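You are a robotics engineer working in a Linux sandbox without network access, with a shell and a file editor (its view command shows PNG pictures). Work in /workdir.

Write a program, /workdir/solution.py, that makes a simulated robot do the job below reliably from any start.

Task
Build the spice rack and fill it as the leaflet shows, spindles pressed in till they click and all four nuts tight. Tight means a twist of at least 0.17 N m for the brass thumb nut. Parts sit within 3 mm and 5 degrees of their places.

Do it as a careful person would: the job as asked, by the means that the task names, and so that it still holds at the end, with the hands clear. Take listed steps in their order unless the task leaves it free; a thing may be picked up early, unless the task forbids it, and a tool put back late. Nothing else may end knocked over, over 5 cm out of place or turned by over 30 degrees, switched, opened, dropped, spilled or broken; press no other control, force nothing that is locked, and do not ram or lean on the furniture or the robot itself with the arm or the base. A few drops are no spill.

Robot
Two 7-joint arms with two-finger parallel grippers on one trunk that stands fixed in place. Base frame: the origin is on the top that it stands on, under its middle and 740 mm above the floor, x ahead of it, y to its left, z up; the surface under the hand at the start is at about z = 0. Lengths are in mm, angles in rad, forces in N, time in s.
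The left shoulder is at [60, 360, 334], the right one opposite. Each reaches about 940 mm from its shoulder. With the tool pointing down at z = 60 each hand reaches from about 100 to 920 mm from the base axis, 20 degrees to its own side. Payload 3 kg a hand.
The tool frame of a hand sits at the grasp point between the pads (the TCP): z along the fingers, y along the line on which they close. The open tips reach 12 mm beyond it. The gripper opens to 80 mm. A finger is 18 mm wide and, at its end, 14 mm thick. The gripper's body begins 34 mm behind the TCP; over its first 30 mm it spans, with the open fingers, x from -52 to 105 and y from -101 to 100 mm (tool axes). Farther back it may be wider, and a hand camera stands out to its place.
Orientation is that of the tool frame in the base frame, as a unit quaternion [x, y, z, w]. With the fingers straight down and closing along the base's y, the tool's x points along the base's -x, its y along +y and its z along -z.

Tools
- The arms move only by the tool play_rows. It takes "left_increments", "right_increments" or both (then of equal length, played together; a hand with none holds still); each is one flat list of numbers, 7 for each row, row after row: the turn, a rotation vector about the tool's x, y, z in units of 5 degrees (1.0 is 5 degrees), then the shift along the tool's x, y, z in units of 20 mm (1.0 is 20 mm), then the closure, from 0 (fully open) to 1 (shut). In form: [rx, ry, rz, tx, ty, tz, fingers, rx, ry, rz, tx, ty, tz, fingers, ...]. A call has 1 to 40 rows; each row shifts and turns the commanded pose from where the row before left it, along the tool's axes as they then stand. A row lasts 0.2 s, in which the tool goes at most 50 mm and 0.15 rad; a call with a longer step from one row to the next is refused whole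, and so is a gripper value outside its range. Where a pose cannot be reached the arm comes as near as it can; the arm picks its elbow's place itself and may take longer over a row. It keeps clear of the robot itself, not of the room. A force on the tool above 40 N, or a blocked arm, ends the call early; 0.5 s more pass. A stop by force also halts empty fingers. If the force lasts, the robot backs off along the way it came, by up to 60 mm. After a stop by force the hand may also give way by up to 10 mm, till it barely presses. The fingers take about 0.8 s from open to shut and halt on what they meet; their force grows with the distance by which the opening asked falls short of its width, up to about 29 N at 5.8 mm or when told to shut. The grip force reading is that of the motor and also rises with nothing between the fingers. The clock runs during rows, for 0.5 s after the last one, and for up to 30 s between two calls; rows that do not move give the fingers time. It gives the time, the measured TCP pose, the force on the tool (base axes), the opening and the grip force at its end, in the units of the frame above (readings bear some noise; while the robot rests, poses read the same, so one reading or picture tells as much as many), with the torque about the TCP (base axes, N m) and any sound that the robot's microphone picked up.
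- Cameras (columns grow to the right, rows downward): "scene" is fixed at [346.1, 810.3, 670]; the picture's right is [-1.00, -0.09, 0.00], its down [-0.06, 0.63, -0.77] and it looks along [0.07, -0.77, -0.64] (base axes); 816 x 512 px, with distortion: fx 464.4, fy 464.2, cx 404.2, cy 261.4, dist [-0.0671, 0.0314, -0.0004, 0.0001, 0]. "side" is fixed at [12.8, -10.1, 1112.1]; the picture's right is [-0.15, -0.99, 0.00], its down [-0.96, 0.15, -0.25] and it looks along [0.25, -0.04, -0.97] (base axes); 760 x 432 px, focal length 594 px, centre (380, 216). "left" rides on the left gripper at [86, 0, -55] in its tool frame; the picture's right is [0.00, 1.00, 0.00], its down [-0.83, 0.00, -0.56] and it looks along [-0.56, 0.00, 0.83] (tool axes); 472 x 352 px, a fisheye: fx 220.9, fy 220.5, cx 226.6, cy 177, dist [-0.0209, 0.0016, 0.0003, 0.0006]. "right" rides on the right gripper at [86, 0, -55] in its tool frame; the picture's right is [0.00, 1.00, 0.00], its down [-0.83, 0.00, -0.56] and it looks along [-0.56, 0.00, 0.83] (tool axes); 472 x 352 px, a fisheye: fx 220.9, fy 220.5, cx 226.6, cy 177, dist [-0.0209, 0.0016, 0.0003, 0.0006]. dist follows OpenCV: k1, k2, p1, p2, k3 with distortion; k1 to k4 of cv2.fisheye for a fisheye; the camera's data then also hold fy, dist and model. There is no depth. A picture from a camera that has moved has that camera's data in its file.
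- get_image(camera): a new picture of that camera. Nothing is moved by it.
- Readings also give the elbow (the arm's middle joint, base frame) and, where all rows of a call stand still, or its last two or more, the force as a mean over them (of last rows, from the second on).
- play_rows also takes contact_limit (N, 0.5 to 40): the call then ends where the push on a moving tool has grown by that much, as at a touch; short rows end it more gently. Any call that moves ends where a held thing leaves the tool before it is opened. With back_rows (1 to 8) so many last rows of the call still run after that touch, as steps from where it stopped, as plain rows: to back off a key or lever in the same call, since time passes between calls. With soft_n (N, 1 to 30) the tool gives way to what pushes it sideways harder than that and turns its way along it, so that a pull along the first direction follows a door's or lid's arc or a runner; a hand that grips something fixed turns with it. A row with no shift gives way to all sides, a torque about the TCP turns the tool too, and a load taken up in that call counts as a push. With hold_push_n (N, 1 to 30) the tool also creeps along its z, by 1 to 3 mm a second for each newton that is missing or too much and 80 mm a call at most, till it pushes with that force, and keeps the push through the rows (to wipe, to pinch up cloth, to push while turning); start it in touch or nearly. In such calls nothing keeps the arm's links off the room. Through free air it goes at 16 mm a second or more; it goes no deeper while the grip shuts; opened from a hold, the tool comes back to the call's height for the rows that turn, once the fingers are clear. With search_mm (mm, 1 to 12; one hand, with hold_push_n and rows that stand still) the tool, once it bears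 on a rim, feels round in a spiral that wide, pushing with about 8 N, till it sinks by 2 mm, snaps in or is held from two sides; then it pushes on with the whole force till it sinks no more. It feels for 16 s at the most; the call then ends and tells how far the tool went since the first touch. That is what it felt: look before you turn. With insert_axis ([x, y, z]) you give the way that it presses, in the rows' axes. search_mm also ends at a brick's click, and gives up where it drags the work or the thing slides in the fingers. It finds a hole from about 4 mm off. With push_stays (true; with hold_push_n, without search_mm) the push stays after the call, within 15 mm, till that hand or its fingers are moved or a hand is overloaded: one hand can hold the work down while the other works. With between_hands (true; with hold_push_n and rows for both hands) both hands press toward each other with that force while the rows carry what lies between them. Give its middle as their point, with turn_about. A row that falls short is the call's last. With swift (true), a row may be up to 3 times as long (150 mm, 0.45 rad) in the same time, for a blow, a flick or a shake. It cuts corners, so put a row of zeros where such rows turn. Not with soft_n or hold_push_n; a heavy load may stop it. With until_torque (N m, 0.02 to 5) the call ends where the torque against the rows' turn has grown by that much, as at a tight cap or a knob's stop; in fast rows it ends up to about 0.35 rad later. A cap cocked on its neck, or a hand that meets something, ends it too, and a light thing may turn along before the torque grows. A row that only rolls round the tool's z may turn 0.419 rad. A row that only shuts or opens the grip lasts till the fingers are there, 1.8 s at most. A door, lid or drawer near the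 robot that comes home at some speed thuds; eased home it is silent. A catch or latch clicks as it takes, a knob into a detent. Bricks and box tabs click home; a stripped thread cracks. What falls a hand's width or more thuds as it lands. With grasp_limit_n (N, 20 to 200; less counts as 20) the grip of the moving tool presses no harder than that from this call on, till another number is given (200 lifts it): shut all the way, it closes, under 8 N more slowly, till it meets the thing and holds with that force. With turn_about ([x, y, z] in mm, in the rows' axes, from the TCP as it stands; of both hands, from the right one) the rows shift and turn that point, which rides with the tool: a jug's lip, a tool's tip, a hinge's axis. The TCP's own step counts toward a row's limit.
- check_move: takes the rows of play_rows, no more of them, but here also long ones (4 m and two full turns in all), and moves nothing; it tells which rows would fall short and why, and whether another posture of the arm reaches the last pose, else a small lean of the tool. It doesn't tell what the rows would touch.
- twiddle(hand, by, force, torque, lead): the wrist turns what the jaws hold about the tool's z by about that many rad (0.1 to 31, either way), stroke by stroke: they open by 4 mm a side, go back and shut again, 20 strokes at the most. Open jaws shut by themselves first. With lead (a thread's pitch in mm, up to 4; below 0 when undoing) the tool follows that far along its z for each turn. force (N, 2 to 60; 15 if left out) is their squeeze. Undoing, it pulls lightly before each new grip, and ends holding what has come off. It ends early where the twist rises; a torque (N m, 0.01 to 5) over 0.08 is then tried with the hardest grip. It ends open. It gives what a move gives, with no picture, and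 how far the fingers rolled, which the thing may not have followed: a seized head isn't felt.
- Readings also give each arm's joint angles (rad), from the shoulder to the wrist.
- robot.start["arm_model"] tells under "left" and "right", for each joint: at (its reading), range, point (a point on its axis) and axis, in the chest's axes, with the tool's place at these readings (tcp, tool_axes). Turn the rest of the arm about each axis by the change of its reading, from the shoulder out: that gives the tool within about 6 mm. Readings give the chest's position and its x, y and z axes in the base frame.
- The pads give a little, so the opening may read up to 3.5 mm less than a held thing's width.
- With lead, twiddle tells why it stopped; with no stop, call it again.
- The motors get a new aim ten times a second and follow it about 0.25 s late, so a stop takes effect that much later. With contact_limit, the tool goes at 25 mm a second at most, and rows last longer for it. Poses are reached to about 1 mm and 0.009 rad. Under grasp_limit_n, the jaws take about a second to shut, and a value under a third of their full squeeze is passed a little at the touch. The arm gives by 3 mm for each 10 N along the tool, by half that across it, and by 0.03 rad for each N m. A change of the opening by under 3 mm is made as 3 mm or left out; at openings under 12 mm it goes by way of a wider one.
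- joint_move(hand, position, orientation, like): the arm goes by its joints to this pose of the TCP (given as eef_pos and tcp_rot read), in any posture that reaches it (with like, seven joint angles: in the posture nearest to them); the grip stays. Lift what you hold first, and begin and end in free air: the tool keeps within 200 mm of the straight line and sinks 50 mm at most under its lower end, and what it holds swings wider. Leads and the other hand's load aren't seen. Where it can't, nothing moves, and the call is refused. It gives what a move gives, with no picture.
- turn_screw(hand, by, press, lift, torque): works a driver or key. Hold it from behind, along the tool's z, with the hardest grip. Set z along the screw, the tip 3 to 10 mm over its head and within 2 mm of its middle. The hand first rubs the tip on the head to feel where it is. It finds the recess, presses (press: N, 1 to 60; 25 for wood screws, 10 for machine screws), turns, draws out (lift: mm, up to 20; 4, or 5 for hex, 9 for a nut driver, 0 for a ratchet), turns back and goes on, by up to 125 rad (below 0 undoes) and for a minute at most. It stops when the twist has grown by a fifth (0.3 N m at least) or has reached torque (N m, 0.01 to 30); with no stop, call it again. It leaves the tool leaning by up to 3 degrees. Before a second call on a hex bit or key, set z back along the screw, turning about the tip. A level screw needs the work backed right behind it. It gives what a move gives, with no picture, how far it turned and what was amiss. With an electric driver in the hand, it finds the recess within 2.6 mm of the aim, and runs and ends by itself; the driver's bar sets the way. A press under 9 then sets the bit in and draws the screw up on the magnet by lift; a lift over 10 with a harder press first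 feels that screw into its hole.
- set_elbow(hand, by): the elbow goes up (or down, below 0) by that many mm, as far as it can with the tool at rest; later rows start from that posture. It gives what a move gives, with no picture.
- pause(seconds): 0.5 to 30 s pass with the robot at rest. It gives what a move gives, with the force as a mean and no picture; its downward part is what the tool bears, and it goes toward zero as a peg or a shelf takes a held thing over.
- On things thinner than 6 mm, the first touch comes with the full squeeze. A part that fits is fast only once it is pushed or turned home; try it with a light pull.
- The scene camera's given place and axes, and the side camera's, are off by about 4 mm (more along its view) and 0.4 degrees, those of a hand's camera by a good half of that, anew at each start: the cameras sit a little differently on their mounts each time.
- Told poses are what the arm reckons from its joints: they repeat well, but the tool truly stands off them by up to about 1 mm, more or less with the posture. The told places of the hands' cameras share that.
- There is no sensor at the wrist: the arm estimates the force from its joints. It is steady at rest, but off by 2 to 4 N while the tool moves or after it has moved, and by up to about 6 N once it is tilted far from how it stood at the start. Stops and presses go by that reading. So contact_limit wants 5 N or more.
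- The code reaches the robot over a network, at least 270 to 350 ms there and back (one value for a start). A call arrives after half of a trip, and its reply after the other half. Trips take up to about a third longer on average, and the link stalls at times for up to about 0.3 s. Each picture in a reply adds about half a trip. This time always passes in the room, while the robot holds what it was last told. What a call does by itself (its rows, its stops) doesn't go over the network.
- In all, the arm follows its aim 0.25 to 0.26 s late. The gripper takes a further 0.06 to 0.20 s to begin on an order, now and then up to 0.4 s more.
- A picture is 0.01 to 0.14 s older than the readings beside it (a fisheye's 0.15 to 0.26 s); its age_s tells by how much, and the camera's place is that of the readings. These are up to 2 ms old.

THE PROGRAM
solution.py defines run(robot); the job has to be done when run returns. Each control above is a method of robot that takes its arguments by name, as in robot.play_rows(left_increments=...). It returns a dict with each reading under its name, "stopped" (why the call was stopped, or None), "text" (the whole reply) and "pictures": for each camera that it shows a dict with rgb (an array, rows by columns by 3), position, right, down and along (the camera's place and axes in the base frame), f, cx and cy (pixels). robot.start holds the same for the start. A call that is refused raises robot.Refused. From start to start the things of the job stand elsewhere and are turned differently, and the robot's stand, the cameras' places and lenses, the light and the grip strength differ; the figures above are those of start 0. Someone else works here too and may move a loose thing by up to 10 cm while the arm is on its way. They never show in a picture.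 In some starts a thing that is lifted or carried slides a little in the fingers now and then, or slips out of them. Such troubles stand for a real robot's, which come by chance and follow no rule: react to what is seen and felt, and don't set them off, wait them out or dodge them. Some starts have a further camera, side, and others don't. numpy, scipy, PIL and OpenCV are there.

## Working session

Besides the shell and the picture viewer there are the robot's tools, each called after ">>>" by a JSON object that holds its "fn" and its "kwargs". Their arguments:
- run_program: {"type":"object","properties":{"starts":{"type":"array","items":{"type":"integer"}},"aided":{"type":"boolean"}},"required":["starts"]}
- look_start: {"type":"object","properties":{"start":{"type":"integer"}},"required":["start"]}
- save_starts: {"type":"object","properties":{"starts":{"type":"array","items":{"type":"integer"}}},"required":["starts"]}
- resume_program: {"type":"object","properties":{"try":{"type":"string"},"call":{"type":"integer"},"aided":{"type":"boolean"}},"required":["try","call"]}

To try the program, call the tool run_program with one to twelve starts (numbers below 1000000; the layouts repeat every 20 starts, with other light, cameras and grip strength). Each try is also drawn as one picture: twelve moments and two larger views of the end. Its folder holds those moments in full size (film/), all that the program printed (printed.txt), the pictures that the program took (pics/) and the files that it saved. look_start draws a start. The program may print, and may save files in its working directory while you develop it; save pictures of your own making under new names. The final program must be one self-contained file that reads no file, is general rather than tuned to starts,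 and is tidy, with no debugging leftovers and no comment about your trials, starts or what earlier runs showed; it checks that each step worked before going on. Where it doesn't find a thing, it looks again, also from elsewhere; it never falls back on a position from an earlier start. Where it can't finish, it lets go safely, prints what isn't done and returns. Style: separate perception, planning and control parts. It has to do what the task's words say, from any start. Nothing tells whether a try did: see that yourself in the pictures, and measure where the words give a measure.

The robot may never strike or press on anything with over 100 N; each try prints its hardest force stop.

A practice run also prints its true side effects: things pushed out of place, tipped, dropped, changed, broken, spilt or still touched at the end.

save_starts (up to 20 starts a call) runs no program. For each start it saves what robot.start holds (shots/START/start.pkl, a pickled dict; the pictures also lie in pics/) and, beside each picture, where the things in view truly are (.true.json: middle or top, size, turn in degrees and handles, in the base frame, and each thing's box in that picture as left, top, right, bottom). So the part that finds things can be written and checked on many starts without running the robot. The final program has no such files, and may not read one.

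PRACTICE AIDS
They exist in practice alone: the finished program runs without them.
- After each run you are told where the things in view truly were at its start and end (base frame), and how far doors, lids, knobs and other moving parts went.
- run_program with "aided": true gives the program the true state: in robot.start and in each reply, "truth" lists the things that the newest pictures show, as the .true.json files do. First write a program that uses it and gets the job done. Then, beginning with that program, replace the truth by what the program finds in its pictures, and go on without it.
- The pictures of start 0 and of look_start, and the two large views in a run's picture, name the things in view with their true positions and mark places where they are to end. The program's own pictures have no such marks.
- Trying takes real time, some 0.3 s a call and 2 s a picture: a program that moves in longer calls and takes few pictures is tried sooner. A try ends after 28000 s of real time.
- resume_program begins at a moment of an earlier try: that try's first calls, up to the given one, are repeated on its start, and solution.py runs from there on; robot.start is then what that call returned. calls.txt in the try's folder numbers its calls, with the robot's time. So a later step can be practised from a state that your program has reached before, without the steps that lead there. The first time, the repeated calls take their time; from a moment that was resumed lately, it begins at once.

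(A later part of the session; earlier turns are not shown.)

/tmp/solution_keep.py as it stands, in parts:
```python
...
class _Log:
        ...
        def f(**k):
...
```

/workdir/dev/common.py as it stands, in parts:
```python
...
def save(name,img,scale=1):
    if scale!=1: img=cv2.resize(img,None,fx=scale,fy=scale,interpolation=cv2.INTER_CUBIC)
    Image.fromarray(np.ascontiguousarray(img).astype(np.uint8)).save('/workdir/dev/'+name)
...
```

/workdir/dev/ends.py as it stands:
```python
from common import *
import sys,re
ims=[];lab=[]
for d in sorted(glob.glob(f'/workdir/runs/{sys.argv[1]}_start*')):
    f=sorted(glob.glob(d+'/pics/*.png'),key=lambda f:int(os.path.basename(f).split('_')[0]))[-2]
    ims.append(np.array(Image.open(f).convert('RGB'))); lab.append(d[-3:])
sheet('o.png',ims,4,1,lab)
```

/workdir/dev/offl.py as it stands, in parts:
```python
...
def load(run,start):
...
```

>>> {"fn": "run_program", "kwargs": {"starts": [261,262,263,264,265,266,267,268,269,270], "aided": false}}

```text
start 261: the program ran to its end; ended at 1886 s after 549 calls; force stops 0; side effects: none; picture: runs/060_start261/film.png
truly, at the start (base frame, mm): rack shelf board middle [236.0, -206.0, 45.0], turned -90.0 degrees; end board middle [97.0, -175.0, 25.0], turned -1.0 degrees; end board middle [365.0, -592.0, 25.0], turned -43.0 degrees; bored rail middle [179.0, 85.0, 5.0], turned 11.0 degrees; grooved rail middle [294.0, 257.0, 5.0], turned -17.0 degrees; back board middle [257.0, -465.0, 46.0], turned 18.0 degrees; paprika jar middle [257.0, -568.0, 46.0], turned 47.0 degrees; turmeric jar middle [336.0, -113.0, 46.0], turned -57.0 degrees; oregano jar middle [-21.0, -488.0, 46.0], turned -52.0 degrees; pepper jar middle [352.0, -251.0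, 46.0], turned -14.0 degrees; gallery spindle middle [194.0, -436.0, 40.0], turned -72.0 degrees; gallery spindle middle [242.0, -420.0, 40.0], turned -72.0 degrees; gallery spindle middle [289.0, -404.0, 40.0], turned -72.0 degrees; brass thumb nut middle [135.0, -96.0, 9.0], turned -52.0 degrees; brass thumb nut middle [345.0, -48.0, 9.0], turned 26.0 degrees; brass thumb nut middle [134.0, -48.0, 9.0], turned -106.0 degrees
truly, at the end (base frame, mm): rack shelf board middle [461.0, 303.0, 45.0], turned -20.0 degrees; end board middle [580.0, 260.0, 43.0], turned 160.0 degrees; end board middle [342.0, 346.0, 43.0], turned 160.0 degrees; bored rail middle [448.0, 267.0, 73.0], turned -20.0 degrees; grooved rail middle [474.0, 339.0, 73.0], turned -20.0 degrees; back board middle [474.0, 339.0, 42.0], turned 160.0 degrees; paprika jar middle [381.0, 332.0, 56.0], turned -16.0 degrees; turmeric jar middle [435.0, 312.0, 56.0], turned -2.0 degrees; oregano jar middle [488.0, 293.0, 56.0], turned 3.0 degrees; pepper jar middle [540.0, 274.0, 56.0], turned 116.0 degrees; gallery spindle middle [500.0, 248.0, 42.0], turned -170.0 degrees; gallery spindle middle [448.0, 267.0, 42.0], turned -110.0 degrees; gallery spindle middle [395.0, 286.0, 42.0], turned 160.0 degrees; brass thumb nut middle [593.0, 295.0, 86.0], turned -11.0 degrees; brass thumb nut middle [567.0, 224.0, 86.0], turned -128.0 degrees; brass thumb nut middle [328.0, 311.0, 86.0], turned -96.0 degrees
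The rack is built and filled.

start 262: the program ran to its end; ended at 2011 s after 650 calls; force stops 0; side effects: none; picture: runs/060_start262/film.png
truly, at the start (base frame, mm): rack shelf board middle [186.0, 98.0, 45.0], turned -180.0 degrees; end board middle [214.0, -2.0, 25.0], turned 59.0 degrees; end board middle [173.0, -273.0, 25.0], turned 63.0 degrees; bored rail middle [409.0, 372.0, 5.0], turned 5.0 degrees; grooved rail middle [262.0, 425.0, 5.0], turned -2.0 degrees; back board middle [434.0, -198.0, 46.0], turned -3.0 degrees; paprika jar middle [321.0, -406.0, 46.0], turned 77.0 degrees; turmeric jar middle [409.0, 93.0, 46.0], turned 24.0 degrees; oregano jar middle [104.0, -123.0, 46.0], turned -143.0 degrees; pepper jar middle [379.0, -11.0, 46.0], turned 8.0 degrees; gallery spindle middle [386.0, -148.0, 40.0], turned -93.0 degrees; gallery spindle middle [436.0, -150.0, 40.0], turned -93.0 degrees; gallery spindle middle [486.0, -153.0, 40.0], turned -93.0 degrees; brass thumb nut middle [193.0, 365.0, 9.0], turned 172.0 degrees; brass thumb nut middle [347.0, 492.0, 9.0], turned 9.0 degrees; brass thumb nut middle [386.0, 315.0, 9.0], turned -89.0 degrees
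truly, at the end (base frame, mm): rack shelf board middle [326.0, 180.0, 45.0], turned -155.0 degrees; end board middle [211.0, 127.0, 43.0], turned 25.0 degrees; end board middle [440.0, 234.0, 43.0], turned -155.0 degrees; bored rail middle [310.0, 215.0, 73.0], turned -155.0 degrees; grooved rail middle [342.0, 146.0, 73.0], turned 25.0 degrees; back board middle [342.0, 146.0, 42.0], turned -155.0 degrees; paprika jar middle [402.0, 216.0, 56.0], turned -78.0 degrees; turmeric jar middle [351.0, 192.0, 56.0], turned 48.0 degrees; oregano jar middle [301.0, 168.0, 56.0], turned -102.0 degrees; pepper jar middle [250.0, 145.0, 56.0], turned 47.0 degrees; gallery spindle middle [259.0, 191.0, 42.0], turned -47.0 degrees; gallery spindle middle [309.0, 215.0, 42.0], turned -67.0 degrees; gallery spindle middle [360.0, 239.0, 42.0], turned -66.0 degrees; brass thumb nut middle [227.0, 92.0, 86.0], turned -61.0 degrees; brass thumb nut middle [424.0, 269.0, 86.0], turned -117.0 degrees; brass thumb nut middle [457.0, 200.0, 86.0], turned -155.0 degrees
The rack is built and filled.

start 263: the program ran to its end; ended at 1734 s after 518 calls; force stops 1, the hardest at 40 N; side effects: none; picture: runs/060_start263/film.png
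truly, at the start (base frame, mm): rack shelf board middle [365.0, -299.0, 45.0], turned 172.0 degrees; end board middle [428.0, -149.0, 25.0], turned 153.0 degrees; end board middle [216.0, -172.0, 25.0], turned 70.0 degrees; bored rail middle [282.0, 204.0, 5.0], turned 1.0 degrees; grooved rail middle [335.0, 351.0, 5.0], turned 36.0 degrees; back board middle [257.0, -522.0, 46.0], turned -12.0 degrees; paprika jar middle [234.0, -676.0, 46.0], turned -51.0 degrees; turmeric jar middle [415.0, 47.0, 46.0], turned -130.0 degrees; oregano jar middle [511.0, -554.0, 46.0], turned 21.0 degrees; pepper jar middle [60.0, -222.0, 46.0], turned -139.0 degrees; gallery spindle middle [218.0, -465.0, 40.0], turned -102.0 degrees; gallery spindle middle [267.0, -475.0, 40.0], turned -102.0 degrees; gallery spindle middle [316.0, -485.0, 40.0], turned -102.0 degrees; brass thumb nut middle [445.0, -51.0, 9.0], turned 140.0 degrees; brass thumb nut middle [332.0, -39.0, 9.0], turned 120.0 degrees; brass thumb nut middle [179.0, 35.0, 9.0], turned -169.0 degrees
truly, at the end (base frame, mm): rack shelf board middle [294.0, 31.0, 45.0], turned 92.0 degrees; end board middle [290.0, 157.0, 43.0], turned -88.0 degrees; end board middle [298.0, -96.0, 43.0], turned 92.0 degrees; bored rail middle [332.0, 32.0, 73.0], turned 92.0 degrees; grooved rail middle [256.0, 29.0, 73.0], turned -88.0 degrees; back board middle [256.0, 29.0, 42.0], turned -88.0 degrees; paprika jar middle [297.0, -53.0, 56.0], turned 41.0 degrees; turmeric jar middle [295.0, 2.0, 56.0], turned -113.0 degrees; oregano jar middle [293.0, 59.0, 56.0], turned 68.0 degrees; pepper jar middle [291.0, 115.0, 56.0], turned 72.0 degrees; gallery spindle middle [330.0, 88.0, 42.0], turned 45.0 degrees; gallery spindle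 middle [332.0, 32.0, 42.0], turned -43.0 degrees; gallery spindle middle [334.0, -24.0, 42.0], turned 0.0 degrees; brass thumb nut middle [252.0, 156.0, 86.0], turned 83.0 degrees; brass thumb nut middle [260.0, -98.0, 86.0], turned -155.0 degrees; brass thumb nut middle [336.0, -95.0, 86.0], turned -96.0 degrees
The rack is built and filled.

start 264: the program ran to its end; ended at 1588 s after 463 calls; force stops 0; side effects: none; picture: runs/060_start264/film.png
truly, at the start (base frame, mm): rack shelf board middle [304.0, -96.0, 45.0], turned -97.0 degrees; end board middle [509.0, 218.0, 25.0], turned 92.0 degrees; end board middle [485.0, 57.0, 25.0], turned 1.0 degrees; bored rail middle [385.0, 352.0, 5.0], turned 86.0 degrees; grooved rail middle [190.0, 126.0, 5.0], turned -83.0 degrees; back board middle [338.0, -347.0, 46.0], turned -14.0 degrees; paprika jar middle [404.0, -457.0, 46.0], turned 158.0 degrees; turmeric jar middle [474.0, 335.0, 46.0], turned 47.0 degrees; oregano jar middle [120.0, -505.0, 46.0], turned -172.0 degrees; pepper jar middle [143.0, -231.0, 46.0], turned -143.0 degrees; gallery spindle middle [300.0, -289.0, 40.0], turned -104.0 degrees; gallery spindle middle [349.0, -300.0, 40.0], turned -104.0 degrees; gallery spindle middle [397.0, -312.0, 40.0], turned -104.0 degrees; brass thumb nut middle [435.0, 139.0, 9.0], turned 143.0 degrees; brass thumb nut middle [329.0, 133.0, 9.0], turned 73.0 degrees; brass thumb nut middle [110.0, 164.0, 9.0], turned -152.0 degrees
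truly, at the end (base frame, mm): rack shelf board middle [300.0, -99.0, 45.0], turned -99.0 degrees; end board middle [318.0, 27.0, 43.0], turned 82.0 degrees; end board middle [281.0, -224.0, 43.0], turned -98.0 degrees; bored rail middle [262.0, -93.0, 73.0], turned -98.0 degrees; grooved rail middle [337.0, -104.0, 73.0], turned -98.0 degrees; back board middle [337.0, -105.0, 42.0], turned -98.0 degrees; paprika jar middle [312.0, -16.0, 56.0], turned -61.0 degrees; turmeric jar middle [303.0, -71.0, 56.0], turned -7.0 degrees; oregano jar middle [296.0, -127.0, 56.0], turned -166.0 degrees; pepper jar middle [287.0, -182.0, 56.0], turned -106.0 degrees; gallery spindle middle [270.0, -38.0, 42.0], turned -55.0 degrees; gallery spindle middle [262.0, -93.0, 42.0], turned -98.0 degrees; gallery spindle middle [254.0, -149.0, 42.0], turned -82.0 degrees; brass thumb nut middle [281.0, 32.0, 86.0], turned 151.0 degrees; brass thumb nut middle [356.0, 21.0, 86.0], turned 64.0 degrees; brass thumb nut middle [319.0, -230.0, 86.0], turned -8.0 degrees
The rack is built and filled.

start 265: the program ran to its end; ended at 1758 s after 532 calls; force stops 0; side effects: none; picture: runs/060_start265/film.png
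truly, at the start (base frame, mm): rack shelf board middle [304.0, -175.0, 45.0], turned 91.0 degrees; end board middle [219.0, 65.0, 25.0], turned -4.0 degrees; end board middle [211.0, -658.0, 25.0], turned 65.0 degrees; bored rail middle [169.0, 200.0, 5.0], turned 2.0 degrees; grooved rail middle [463.0, 222.0, 5.0], turned -10.0 degrees; back board middle [365.0, -500.0, 46.0], turned 16.0 degrees; paprika jar middle [435.0, -293.0, 46.0], turned 48.0 degrees; turmeric jar middle [454.0, 82.0, 46.0], turned -27.0 degrees; oregano jar middle [196.0, -395.0, 46.0], turned -108.0 degrees; pepper jar middle [483.0, -92.0, 46.0], turned 116.0 degrees; gallery spindle middle [304.0, -467.0, 40.0], turned -74.0 degrees; gallery spindle middle [352.0, -454.0, 40.0], turned -74.0 degrees; gallery spindle middle [400.0, -440.0, 40.0], turned -74.0 degrees; brass thumb nut middle [326.0, 96.0, 9.0], turned 74.0 degrees; brass thumb nut middle [368.0, 42.0, 9.0], turned 121.0 degrees; brass thumb nut middle [64.0, 112.0, 9.0], turned 78.0 degrees
truly, at the end (base frame, mm): rack shelf board middle [340.0, -139.0, 45.0], turned 85.0 degrees; end board middle [352.0, -12.0, 43.0], turned -95.0 degrees; end board middle [328.0, -265.0, 43.0], turned 85.0 degrees; bored rail middle [378.0, -142.0, 73.0], turned 85.0 degrees; grooved rail middle [302.0, -135.0, 73.0], turned 85.0 degrees; back board middle [302.0, -136.0, 42.0], turned 85.0 degrees; paprika jar middle [333.0, -222.0, 56.0], turned 27.0 degrees; turmeric jar middle [337.0, -166.0, 56.0], turned -32.0 degrees; oregano jar middle [343.0, -110.0, 56.0], turned 171.0 degrees; pepper jar middle [348.0, -55.0, 56.0], turned -159.0 degrees; gallery spindle middle [383.0, -86.0, 42.0], turned 131.0 degrees; gallery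 spindle middle [378.0, -142.0, 42.0], turned -49.0 degrees; gallery spindle middle [373.0, -198.0, 42.0], turned -65.0 degrees; brass thumb nut middle [314.0, -9.0, 86.0], turned -71.0 degrees; brass thumb nut middle [291.0, -262.0, 86.0], turned 61.0 degrees; brass thumb nut middle [366.0, -269.0, 86.0], turned -96.0 degrees
The rack is built and filled.

start 266: the program ran to its end; ended at 1812 s after 564 calls; force stops 0; side effects: none; picture: runs/060_start266/film.png
truly, at the start (base frame, mm): rack shelf board middle [351.0, 148.0, 45.0], turned 98.0 degrees; end board middle [202.0, 270.0, 25.0], turned 106.0 degrees; end board middle [112.0, 62.0, 25.0], turned -44.0 degrees; bored rail middle [305.0, 568.0, 5.0], turned 4.0 degrees; grooved rail middle [95.0, 490.0, 5.0], turned 178.0 degrees; back board middle [406.0, -135.0, 46.0], turned 22.0 degrees; paprika jar middle [156.0, -236.0, 46.0], turned -146.0 degrees; turmeric jar middle [440.0, 426.0, 46.0], turned 176.0 degrees; oregano jar middle [479.0, -257.0, 46.0], turned -76.0 degrees; pepper jar middle [70.0, -135.0, 46.0], turned -69.0 degrees; gallery spindle middle [342.0, -109.0, 40.0], turned -68.0 degrees; gallery spindle middle [389.0, -91.0, 40.0], turned -68.0 degrees; gallery spindle middle [435.0, -72.0, 40.0], turned -68.0 degrees; brass thumb nut middle [160.0, 416.0, 9.0], turned 154.0 degrees; brass thumb nut middle [136.0, 546.0, 9.0], turned -29.0 degrees; brass thumb nut middle [452.0, 236.0, 9.0], turned -140.0 degrees
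truly, at the end (base frame, mm): rack shelf board middle [351.0, 144.0, 45.0], turned 96.0 degrees; end board middle [338.0, 270.0, 43.0], turned 96.0 degrees; end board middle [363.0, 17.0, 43.0], turned -84.0 degrees; bored rail middle [388.0, 148.0, 73.0], turned -84.0 degrees; grooved rail middle [313.0, 140.0, 73.0], turned 96.0 degrees; back board middle [313.0, 140.0, 42.0], turned -84.0 degrees; paprika jar middle [359.0, 60.0, 56.0], turned 144.0 degrees; turmeric jar middle [353.0, 115.0, 56.0], turned 77.0 degrees; oregano jar middle [347.0, 172.0, 56.0], turned -55.0 degrees; pepper jar middle [342.0, 228.0, 56.0], turned -48.0 degrees; gallery spindle middle [383.0, 203.0, 42.0], turned -54.0 degrees; gallery spindle middle [388.0, 147.0, 42.0], turned -54.0 degrees; gallery spindle middle [394.0, 92.0, 42.0], turned -69.0 degrees; brass thumb nut middle [401.0, 21.0, 86.0], turned 167.0 degrees; brass thumb nut middle [376.0, 274.0, 86.0], turned 72.0 degrees; brass thumb nut middle [325.0, 14.0, 86.0], turned -44.0 degrees
The rack is built and filled.

start 267: the program ran to its end; ended at 1807 s after 569 calls; force stops 0; side effects: none; picture: runs/060_start267/film.png
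truly, at the start (base frame, mm): rack shelf board middle [269.0, 144.0, 45.0], turned -92.0 degrees; end board middle [380.0, 255.0, 25.0], turned -144.0 degrees; end board middle [98.0, 85.0, 25.0], turned -44.0 degrees; bored rail middle [526.0, 432.0, 5.0], turned 16.0 degrees; grooved rail middle [334.0, 575.0, 5.0], turned 170.0 degrees; back board middle [414.0, -118.0, 46.0], turned 30.0 degrees; paprika jar middle [318.0, -274.0, 46.0], turned 84.0 degrees; turmeric jar middle [521.0, 327.0, 46.0], turned 127.0 degrees; oregano jar middle [509.0, -246.0, 46.0], turned 140.0 degrees; pepper jar middle [215.0, -160.0, 46.0], turned 116.0 degrees; gallery spindle middle [347.0, -101.0, 40.0], turned -60.0 degrees; gallery spindle middle [390.0, -76.0, 40.0], turned -60.0 degrees; gallery spindle middle [434.0, -51.0, 40.0], turned -60.0 degrees; brass thumb nut middle [172.0, 240.0, 9.0], turned -52.0 degrees; brass thumb nut middle [321.0, 427.0, 9.0], turned 14.0 degrees; brass thumb nut middle [381.0, 107.0, 9.0], turned 127.0 degrees
truly, at the end (base frame, mm): rack shelf board middle [283.0, 93.0, 45.0], turned -93.0 degrees; end board middle [290.0, 220.0, 43.0], turned -93.0 degrees; end board middle [275.0, -34.0, 43.0], turned -93.0 degrees; bored rail middle [245.0, 95.0, 73.0], turned -93.0 degrees; grooved rail middle [321.0, 91.0, 73.0], turned 87.0 degrees; back board middle [321.0, 91.0, 42.0], turned -93.0 degrees; paprika jar middle [288.0, 176.0, 56.0], turned 141.0 degrees; turmeric jar middle [285.0, 121.0, 56.0], turned 65.0 degrees; oregano jar middle [282.0, 64.0, 56.0], turned -103.0 degrees; pepper jar middle [279.0, 8.0, 56.0], turned 158.0 degrees; gallery spindle middle [242.0, 39.0, 42.0], turned -79.0 degrees; gallery spindle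 middle [248.0, 151.0, 42.0], turned -33.0 degrees; gallery spindle middle [245.0, 95.0, 42.0], turned -33.0 degrees; brass thumb nut middle [252.0, 222.0, 86.0], turned -72.0 degrees; brass thumb nut middle [328.0, 217.0, 86.0], turned 32.0 degrees; brass thumb nut middle [314.0, -36.0, 86.0], turned -146.0 degrees
The rack is built and filled.

start 268: the program ran to its end; ended at 1760 s after 519 calls; force stops 0; side effects: none; picture: runs/060_start268/film.png
truly, at the start (base frame, mm): rack shelf board middle [307.0, -143.0, 45.0], turned -97.0 degrees; end board middle [177.0, -103.0, 25.0], turned 133.0 degrees; end board middle [247.0, -399.0, 25.0], turned 165.0 degrees; bored rail middle [268.0, 168.0, 5.0], turned 2.0 degrees; grooved rail middle [310.0, 317.0, 5.0], turned 172.0 degrees; back board middle [428.0, -478.0, 46.0], turned 12.0 degrees; paprika jar middle [102.0, -617.0, 46.0], turned 56.0 degrees; turmeric jar middle [437.0, -91.0, 46.0], turned 157.0 degrees; oregano jar middle [185.0, -528.0, 46.0], turned 84.0 degrees; pepper jar middle [348.0, -350.0, 46.0], turned 70.0 degrees; gallery spindle middle [369.0, -441.0, 40.0], turned -78.0 degrees; gallery spindle middle [418.0, -431.0, 40.0], turned -78.0 degrees; gallery spindle middle [467.0, -420.0, 40.0], turned -78.0 degrees; brass thumb nut middle [315.0, 58.0, 9.0], turned 28.0 degrees; brass thumb nut middle [359.0, 104.0, 9.0], turned 11.0 degrees; brass thumb nut middle [259.0, 89.0, 9.0], turned 72.0 degrees
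truly, at the end (base frame, mm): rack shelf board middle [407.0, 22.0, 45.0], turned -130.0 degrees; end board middle [325.0, -75.0, 43.0], turned -130.0 degrees; end board middle [488.0, 120.0, 43.0], turned 50.0 degrees; bored rail middle [378.0, 47.0, 73.0], turned 50.0 degrees; grooved rail middle [436.0, -2.0, 73.0], turned -130.0 degrees; back board middle [436.0, -2.0, 42.0], turned -130.0 degrees; paprika jar middle [462.0, 87.0, 56.0], turned 121.0 degrees; turmeric jar middle [425.0, 44.0, 56.0], turned 161.0 degrees; oregano jar middle [389.0, 0.0, 56.0], turned 44.0 degrees; pepper jar middle [353.0, -42.0, 56.0], turned 89.0 degrees; gallery spindle middle [342.0, 4.0, 42.0], turned -8.0 degrees; gallery spindle middle [378.0, 46.0, 42.0], turned 50.0 degrees; gallery spindle middle [414.0, 89.0, 42.0], turned -10.0 degrees; brass thumb nut middle [518.0, 95.0, 86.0], turned -60.0 degrees; brass thumb nut middle [459.0, 144.0, 86.0], turned -74.0 degrees; brass thumb nut middle [355.0, -100.0, 86.0], turned 11.0 degrees
The rack is built and filled.

start 269: the program ran to its end; ended at 1870 s after 566 calls; force stops 0; side effects: none; picture: runs/060_start269/film.png
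truly, at the start (base frame, mm): rack shelf board middle [279.0, -217.0, 45.0], turned -84.0 degrees; end board middle [420.0, -272.0, 25.0], turned -71.0 degrees; end board middle [407.0, -405.0, 25.0], turned 160.0 degrees; bored rail middle [291.0, 142.0, 5.0], turned -12.0 degrees; grooved rail middle [410.0, 270.0, 5.0], turned 174.0 degrees; back board middle [297.0, -568.0, 46.0], turned -10.0 degrees; paprika jar middle [122.0, -681.0, 46.0], turned -152.0 degrees; turmeric jar middle [221.0, -16.0, 46.0], turned -37.0 degrees; oregano jar middle [91.0, -507.0, 46.0], turned 34.0 degrees; pepper jar middle [289.0, -430.0, 46.0], turned 149.0 degrees; gallery spindle middle [256.0, -512.0, 40.0], turned -100.0 degrees; gallery spindle middle [306.0, -521.0, 40.0], turned -100.0 degrees; gallery spindle middle [355.0, -530.0, 40.0], turned -100.0 degrees; brass thumb nut middle [145.0, -123.0, 9.0], turned 28.0 degrees; brass thumb nut middle [509.0, -7.0, 9.0], turned 35.0 degrees; brass thumb nut middle [55.0, 98.0, 9.0], turned -72.0 degrees
truly, at the end (base frame, mm): rack shelf board middle [320.0, -51.0, 45.0], turned -100.0 degrees; end board middle [297.0, -176.0, 43.0], turned -100.0 degrees; end board middle [342.0, 74.0, 43.0], turned -100.0 degrees; bored rail middle [282.0, -44.0, 73.0], turned 80.0 degrees; grooved rail middle [357.0, -58.0, 73.0], turned -100.0 degrees; back board middle [357.0, -58.0, 42.0], turned 80.0 degrees; paprika jar middle [335.0, 31.0, 56.0], turned -88.0 degrees; turmeric jar middle [324.0, -24.0, 56.0], turned 57.0 degrees; oregano jar middle [315.0, -79.0, 56.0], turned 54.0 degrees; pepper jar middle [305.0, -135.0, 56.0], turned -41.0 degrees; gallery spindle middle [272.0, -100.0, 42.0], turned -55.0 degrees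; gallery spindle middle [282.0, -45.0, 42.0], turned -40.0 degrees; gallery spindle middle [292.0, 11.0, 42.0], turned -11.0 degrees; brass thumb nut middle [259.0, -169.0, 86.0], turned 139.0 degrees; brass thumb nut middle [380.0, 67.0, 86.0], turned -50.0 degrees; brass thumb nut middle [334.0, -183.0, 86.0], turned 72.0 degrees
The rack is built and filled.

start 270: the program ran to its end; ended at 1763 s after 542 calls; force stops 1, the hardest at 40 N; side effects: none; picture: runs/060_start270/film.png
truly, at the start (base frame, mm): rack shelf board middle [244.0, -202.0, 45.0], turned 169.0 degrees; end board middle [339.0, -61.0, 25.0], turned -95.0 degrees; end board middle [401.0, -347.0, 25.0], turned 92.0 degrees; bored rail middle [492.0, 29.0, 5.0], turned -92.0 degrees; grooved rail middle [394.0, 120.0, 5.0], turned 81.0 degrees; back board middle [408.0, -490.0, 46.0], turned 0.0 degrees; paprika jar middle [344.0, -657.0, 46.0], turned 138.0 degrees; turmeric jar middle [361.0, 337.0, 46.0], turned -4.0 degrees; oregano jar middle [198.0, -405.0, 46.0], turned 152.0 degrees; pepper jar middle [184.0, -547.0, 46.0], turned 105.0 degrees; gallery spindle middle [358.0, -442.0, 40.0], turned -90.0 degrees; gallery spindle middle [408.0, -442.0, 40.0], turned -90.0 degrees; gallery spindle middle [458.0, -442.0, 40.0], turned -90.0 degrees; brass thumb nut middle [162.0, -7.0, 9.0], turned 60.0 degrees; brass thumb nut middle [219.0, 1.0, 9.0], turned -15.0 degrees; brass thumb nut middle [220.0, 90.0, 9.0], turned -18.0 degrees
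truly, at the end (base frame, mm): rack shelf board middle [297.0, -209.0, 45.0], turned 128.0 degrees; end board middle [376.0, -309.0, 43.0], turned -52.0 degrees; end board middle [219.0, -110.0, 43.0], turned -52.0 degrees; bored rail middle [327.0, -186.0, 73.0], turned -52.0 degrees; grooved rail middle [268.0, -233.0, 73.0], turned -52.0 degrees; back board middle [267.0, -233.0, 42.0], turned -52.0 degrees; paprika jar middle [350.0, -275.0, 56.0], turned -154.0 degrees; turmeric jar middle [315.0, -230.0, 56.0], turned 111.0 degrees; oregano jar middle [280.0, -186.0, 56.0], turned 55.0 degrees; pepper jar middle [245.0, -144.0, 56.0], turned -112.0 degrees; gallery spindle middle [292.0, -141.0, 42.0], turned -53.0 degrees; gallery spindle middle [327.0, -185.0, 42.0], turned -67.0 degrees; gallery spindle middle [362.0, -229.0, 42.0], turned -64.0 degrees; brass thumb nut middle [248.0, -86.0, 86.0], turned 74.0 degrees; brass thumb nut middle [189.0, -133.0, 86.0], turned -57.0 degrees; brass thumb nut middle [406.0, -285.0, 86.0], turned -118.0 degrees
The rack is built and filled.
```

```bash
cd /workdir; cmp solution.py bak/final_059.py && cmp solution.py runs/060_start270/solution.py && echo same; python3 dev/ends.py 060; python3 - <<'EOF'
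import glob,json,numpy as np
for d in sorted(glob.glob('/workdir/runs/060_*')):
    fs=sorted(glob.glob(d+'/pics/*.json'),key=lambda f:int(f.split('/')[-1].split('_')[0]))
    fs=[f for f in fs if ('left' in f or 'right' in f) and not f.split('/')[-1].startswith('000')]
    high=[json.load(open(f))['position'][2]>340 for f in fs]
    starts=[fs[i].split('/')[-1][:3] for i in range(len(fs)) if high[i] and (i==0 or not high[i-1])]
    print(d[-3:],len(fs),'pictures; looks over the table at',starts)
EOF
```

```text
same
261 90 pictures; looks over the table at ['006']
262 111 pictures; looks over the table at ['006', '405']
263 89 pictures; looks over the table at ['006']
264 82 pictures; looks over the table at ['006']
265 92 pictures; looks over the table at ['006']
266 92 pictures; looks over the table at ['009']
267 97 pictures; looks over the table at ['006']
268 90 pictures; looks over the table at ['006']
269 98 pictures; looks over the table at ['006']
270 95 pictures; looks over the table at ['005']
```

View /workdir/dev/o.png

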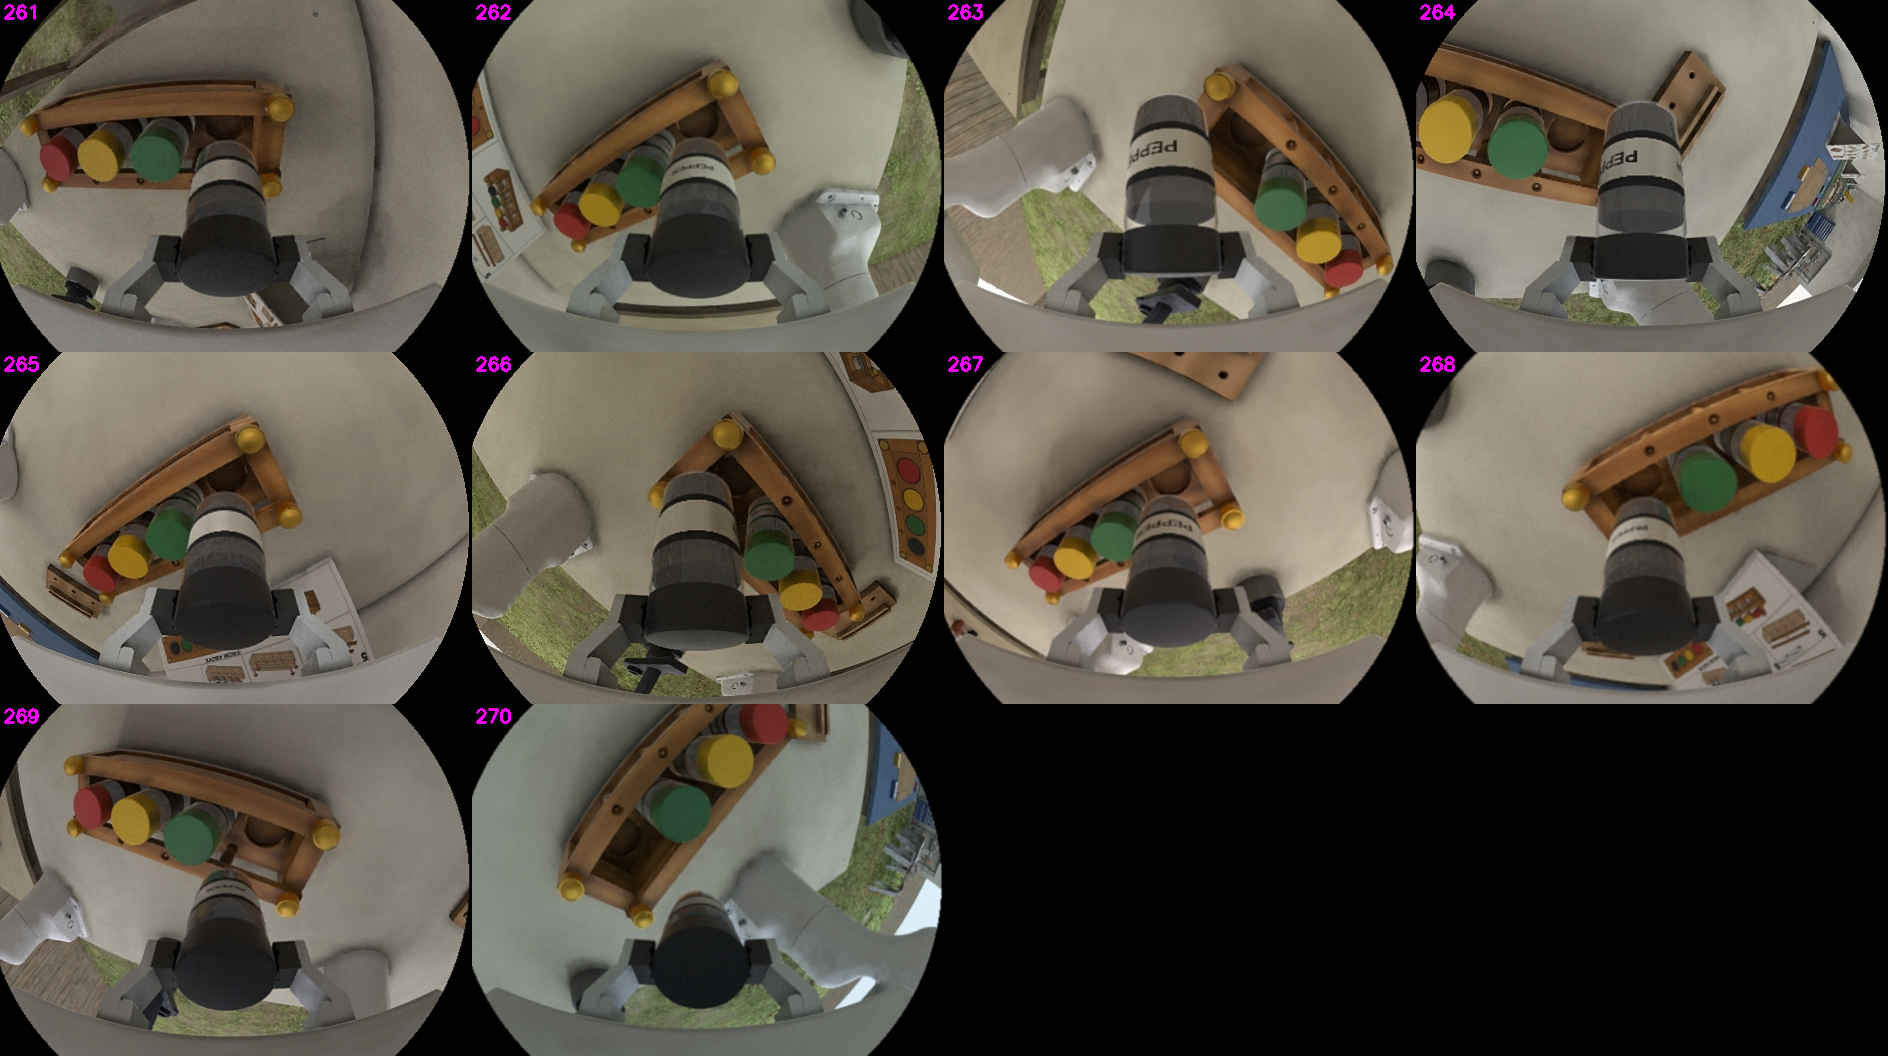

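```bash
cd /workdir; cmp solution.py bak/final_059.py && echo same; ls; ls -d */060* 060* 2>/dev/null; cat /tmp/m.py
```

```text
same
__pycache__
bak
dev
pics
runs
shots
solution.py
src
start0
runs/060_start261
runs/060_start262
runs/060_start263
runs/060_start264
runs/060_start265
runs/060_start266
runs/060_start267
runs/060_start268
runs/060_start269
runs/060_start270
import sys,glob,json,numpy as np
from PIL import Image,ImageDraw
run,out=sys.argv[1:3]; ns=sys.argv[3:]
W=Image.new('RGB',(472*4,352*((len(ns)+3)//4)))
for i,n in enumerate(ns):
    f=glob.glob(f'/workdir/runs/{run}/pics/{int(n):03d}_*.png')[0]
    im=Image.open(f).convert('RGB'); ImageDraw.Draw(im).text((4,4),f.split('/')[-1],fill=(255,255,0))
    W.paste(im,(472*(i%4),352*(i//4)))
W.save(f'/workdir/dev/{out}.png')
```

```bash
cd /workdir; ls runs/060_start263 runs/060_start263/film; for s in 262 263 264 268 270; do echo == $s; cat runs/060_start$s/printed.txt | tail -30; ls runs/060_start$s/pics/*.png | wc -l; done; ls runs/060_start262/pics/*.png | xargs -n1 basename | tr '\n' ' '
```

```text
runs/060_start263:
calls.txt
film
film.png
pics
printed.txt
solution.py

runs/060_start263/film:
00_0s.png
01_38s.png
02_107s.png
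03_159s.png
04_248s.png
05_344s.png
06_534s.png
07_798s.png
08_1015s.png
09_1191s.png
10_1533s.png
11_1734s.png
== 262
The rack is built and filled.
115
== 263
The rack is built and filled.
93
== 264
The rack is built and filled.
86
== 268
The rack is built and filled.
94
== 270
The rack is built and filled.
99
000_left.png 000_right.png 000_scene.png 000_side.png 006_left.png 012_left.png 014_left.png 017_left.png 019_left.png 026_right.png 028_right.png 031_right.png 033_right.png 036_right.png 045_right.png 047_right.png 050_right.png 052_right.png 062_left.png 065_left.png 067_left.png 070_left.png 080_right.png 083_right.png 094_right.png 097_right.png 108_right.png 111_right.png 120_right.png 124_right.png 137_right.png 139_right.png 148_right.png 151_right.png 163_right.png 165_right.png 174_right.png 177_right.png 188_right.png 191_right.png 199_right.png 203_right.png 213_right.png 215_right.png 223_right.png 227_right.png 240_left.png 242_left.png 262_left.png 266_left.png 274_left.png 277_left.png 287_left.png 289_left.png 301_right.png 303_right.png 313_right.png 316_right.png 331_left.png 333_left.png 341_left.png 344_left.png 357_right.png 359_right.png 368_right.png 371_right.png 393_left.png 395_left.png 405_left.png 407_left.png 409_left.png 412_left.png 414_left.png 420_right.png 422_right.png 424_right.png 426_right.png 428_right.png 435_left.png 437_left.png 444_left.png 447_left.png 461_right.png 463_right.png 485_left.png 488_left.png 496_left.png 499_left.png 508_left.png 510_left.png 519_left.png 522_left.png 545_right.png 553_right.png 556_right.png 566_right.png 568_right.png 576_right.png 579_right.png 602_left.png 604_left.png 612_left.png 615_left.png 628_right.png 630_right.png 640_right.png 643_right.png 659_left.png 662_left.png 670_left.png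 673_left.png 686_right.png 688_right.png 696_right.png 699_right.png 
```

```bash
cd /workdir; python3 /tmp/m.py 060_start262 o 357 359 368 371 393 395 405 407 409 412 414 420 428 435 437 444; sed -n 372,446p runs/060_start262/calls.txt | cut -c1-170
python3 - <<'E'
from PIL import Image
import glob
ims=[Image.open(sorted(glob.glob(f'/workdir/runs/060_start{s}/film/11_*.png'))[0]).convert('RGB') for s in (263,264,268,270)]
print([i.size for i in ims])
w,h=ims[0].size
W=Image.new('RGB',(2*w,2*h))
for i,im in enumerate(ims): W.paste(im,(w*(i%2),h*(i//2)))
W.save('/workdir/dev/ends.png')
E
```

```text
372 933.1 s get_image
373 936.3 s joint_move
374 936.6 s get_image
375 968.4 s joint_move
376 970.3 s joint_move
377 972.3 s play_rows
378 974.5 s joint_move
379 976.8 s joint_move
380 977.1 s get_image
381 980.4 s joint_move
382 980.8 s get_image
383 984.6 s play_rows
384 989.8 s play_rows
385 991.2 s play_rows
386 992.9 s play_rows
387 994.8 s play_rows
388 998.4 s joint_move
389 998.8 s get_image
390 1001.5 s joint_move
391 1003.3 s joint_move
392 1003.6 s get_image
393 1007.4 s play_rows
394 1008.9 s play_rows
395 1010.9 s play_rows
396 1012.2 s play_rows
397 1013.4 s play_rows
398 1016.3 s joint_move
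399 1018.7 s joint_move
400 1020.7 s play_rows
401 1023.3 s joint_move
402 1026.2 s joint_move
403 1027.9 s joint_move
404 1029.6 s joint_move
405 1030.0 s get_image
406 1034.2 s joint_move
407 1034.5 s get_image
408 1038.3 s play_rows
409 1040.5 s play_rows
410 1042.0 s play_rows
411 1093.8 s twiddle
412 1094.8 s play_rows
413 1153.5 s twiddle
414 1154.7 s play_rows
415 1190.3 s twiddle
416 1191.4 s play_rows
417 1204.6 s twiddle
418 1206.0 s play_rows
419 1211.4 s joint_move
420 1213.1 s joint_move
421 1215.6 s joint_move
422 1218.1 s joint_move
423 1219.5 s play_rows
424 1221.5 s joint_move
425 1223.5 s joint_move
426 1223.8 s get_image
427 1226.2 s joint_move
428 1228.3 s joint_move
429 1228.6 s get_image
430 1232.2 s play_rows
431 1237.4 s play_rows
432 1238.9 s play_rows
433 1240.5 s play_rows
434 1242.4 s play_rows
435 1244.4 s joint_move
436 1246.0 s joint_move
437 1246.4 s get_image
438 1248.3 s joint_move
439 1250.9 s joint_move
440 1251.2 s get_image
441 1252.6 s play_rows
442 1257.3 s play_rows
443 1259.4 s play_rows
444 1260.7 s play_rows
445 1262.8 s play_rows
446 1264.5 s play_rows
[(640, 400), (640, 400), (640, 400), (640, 400)]
```

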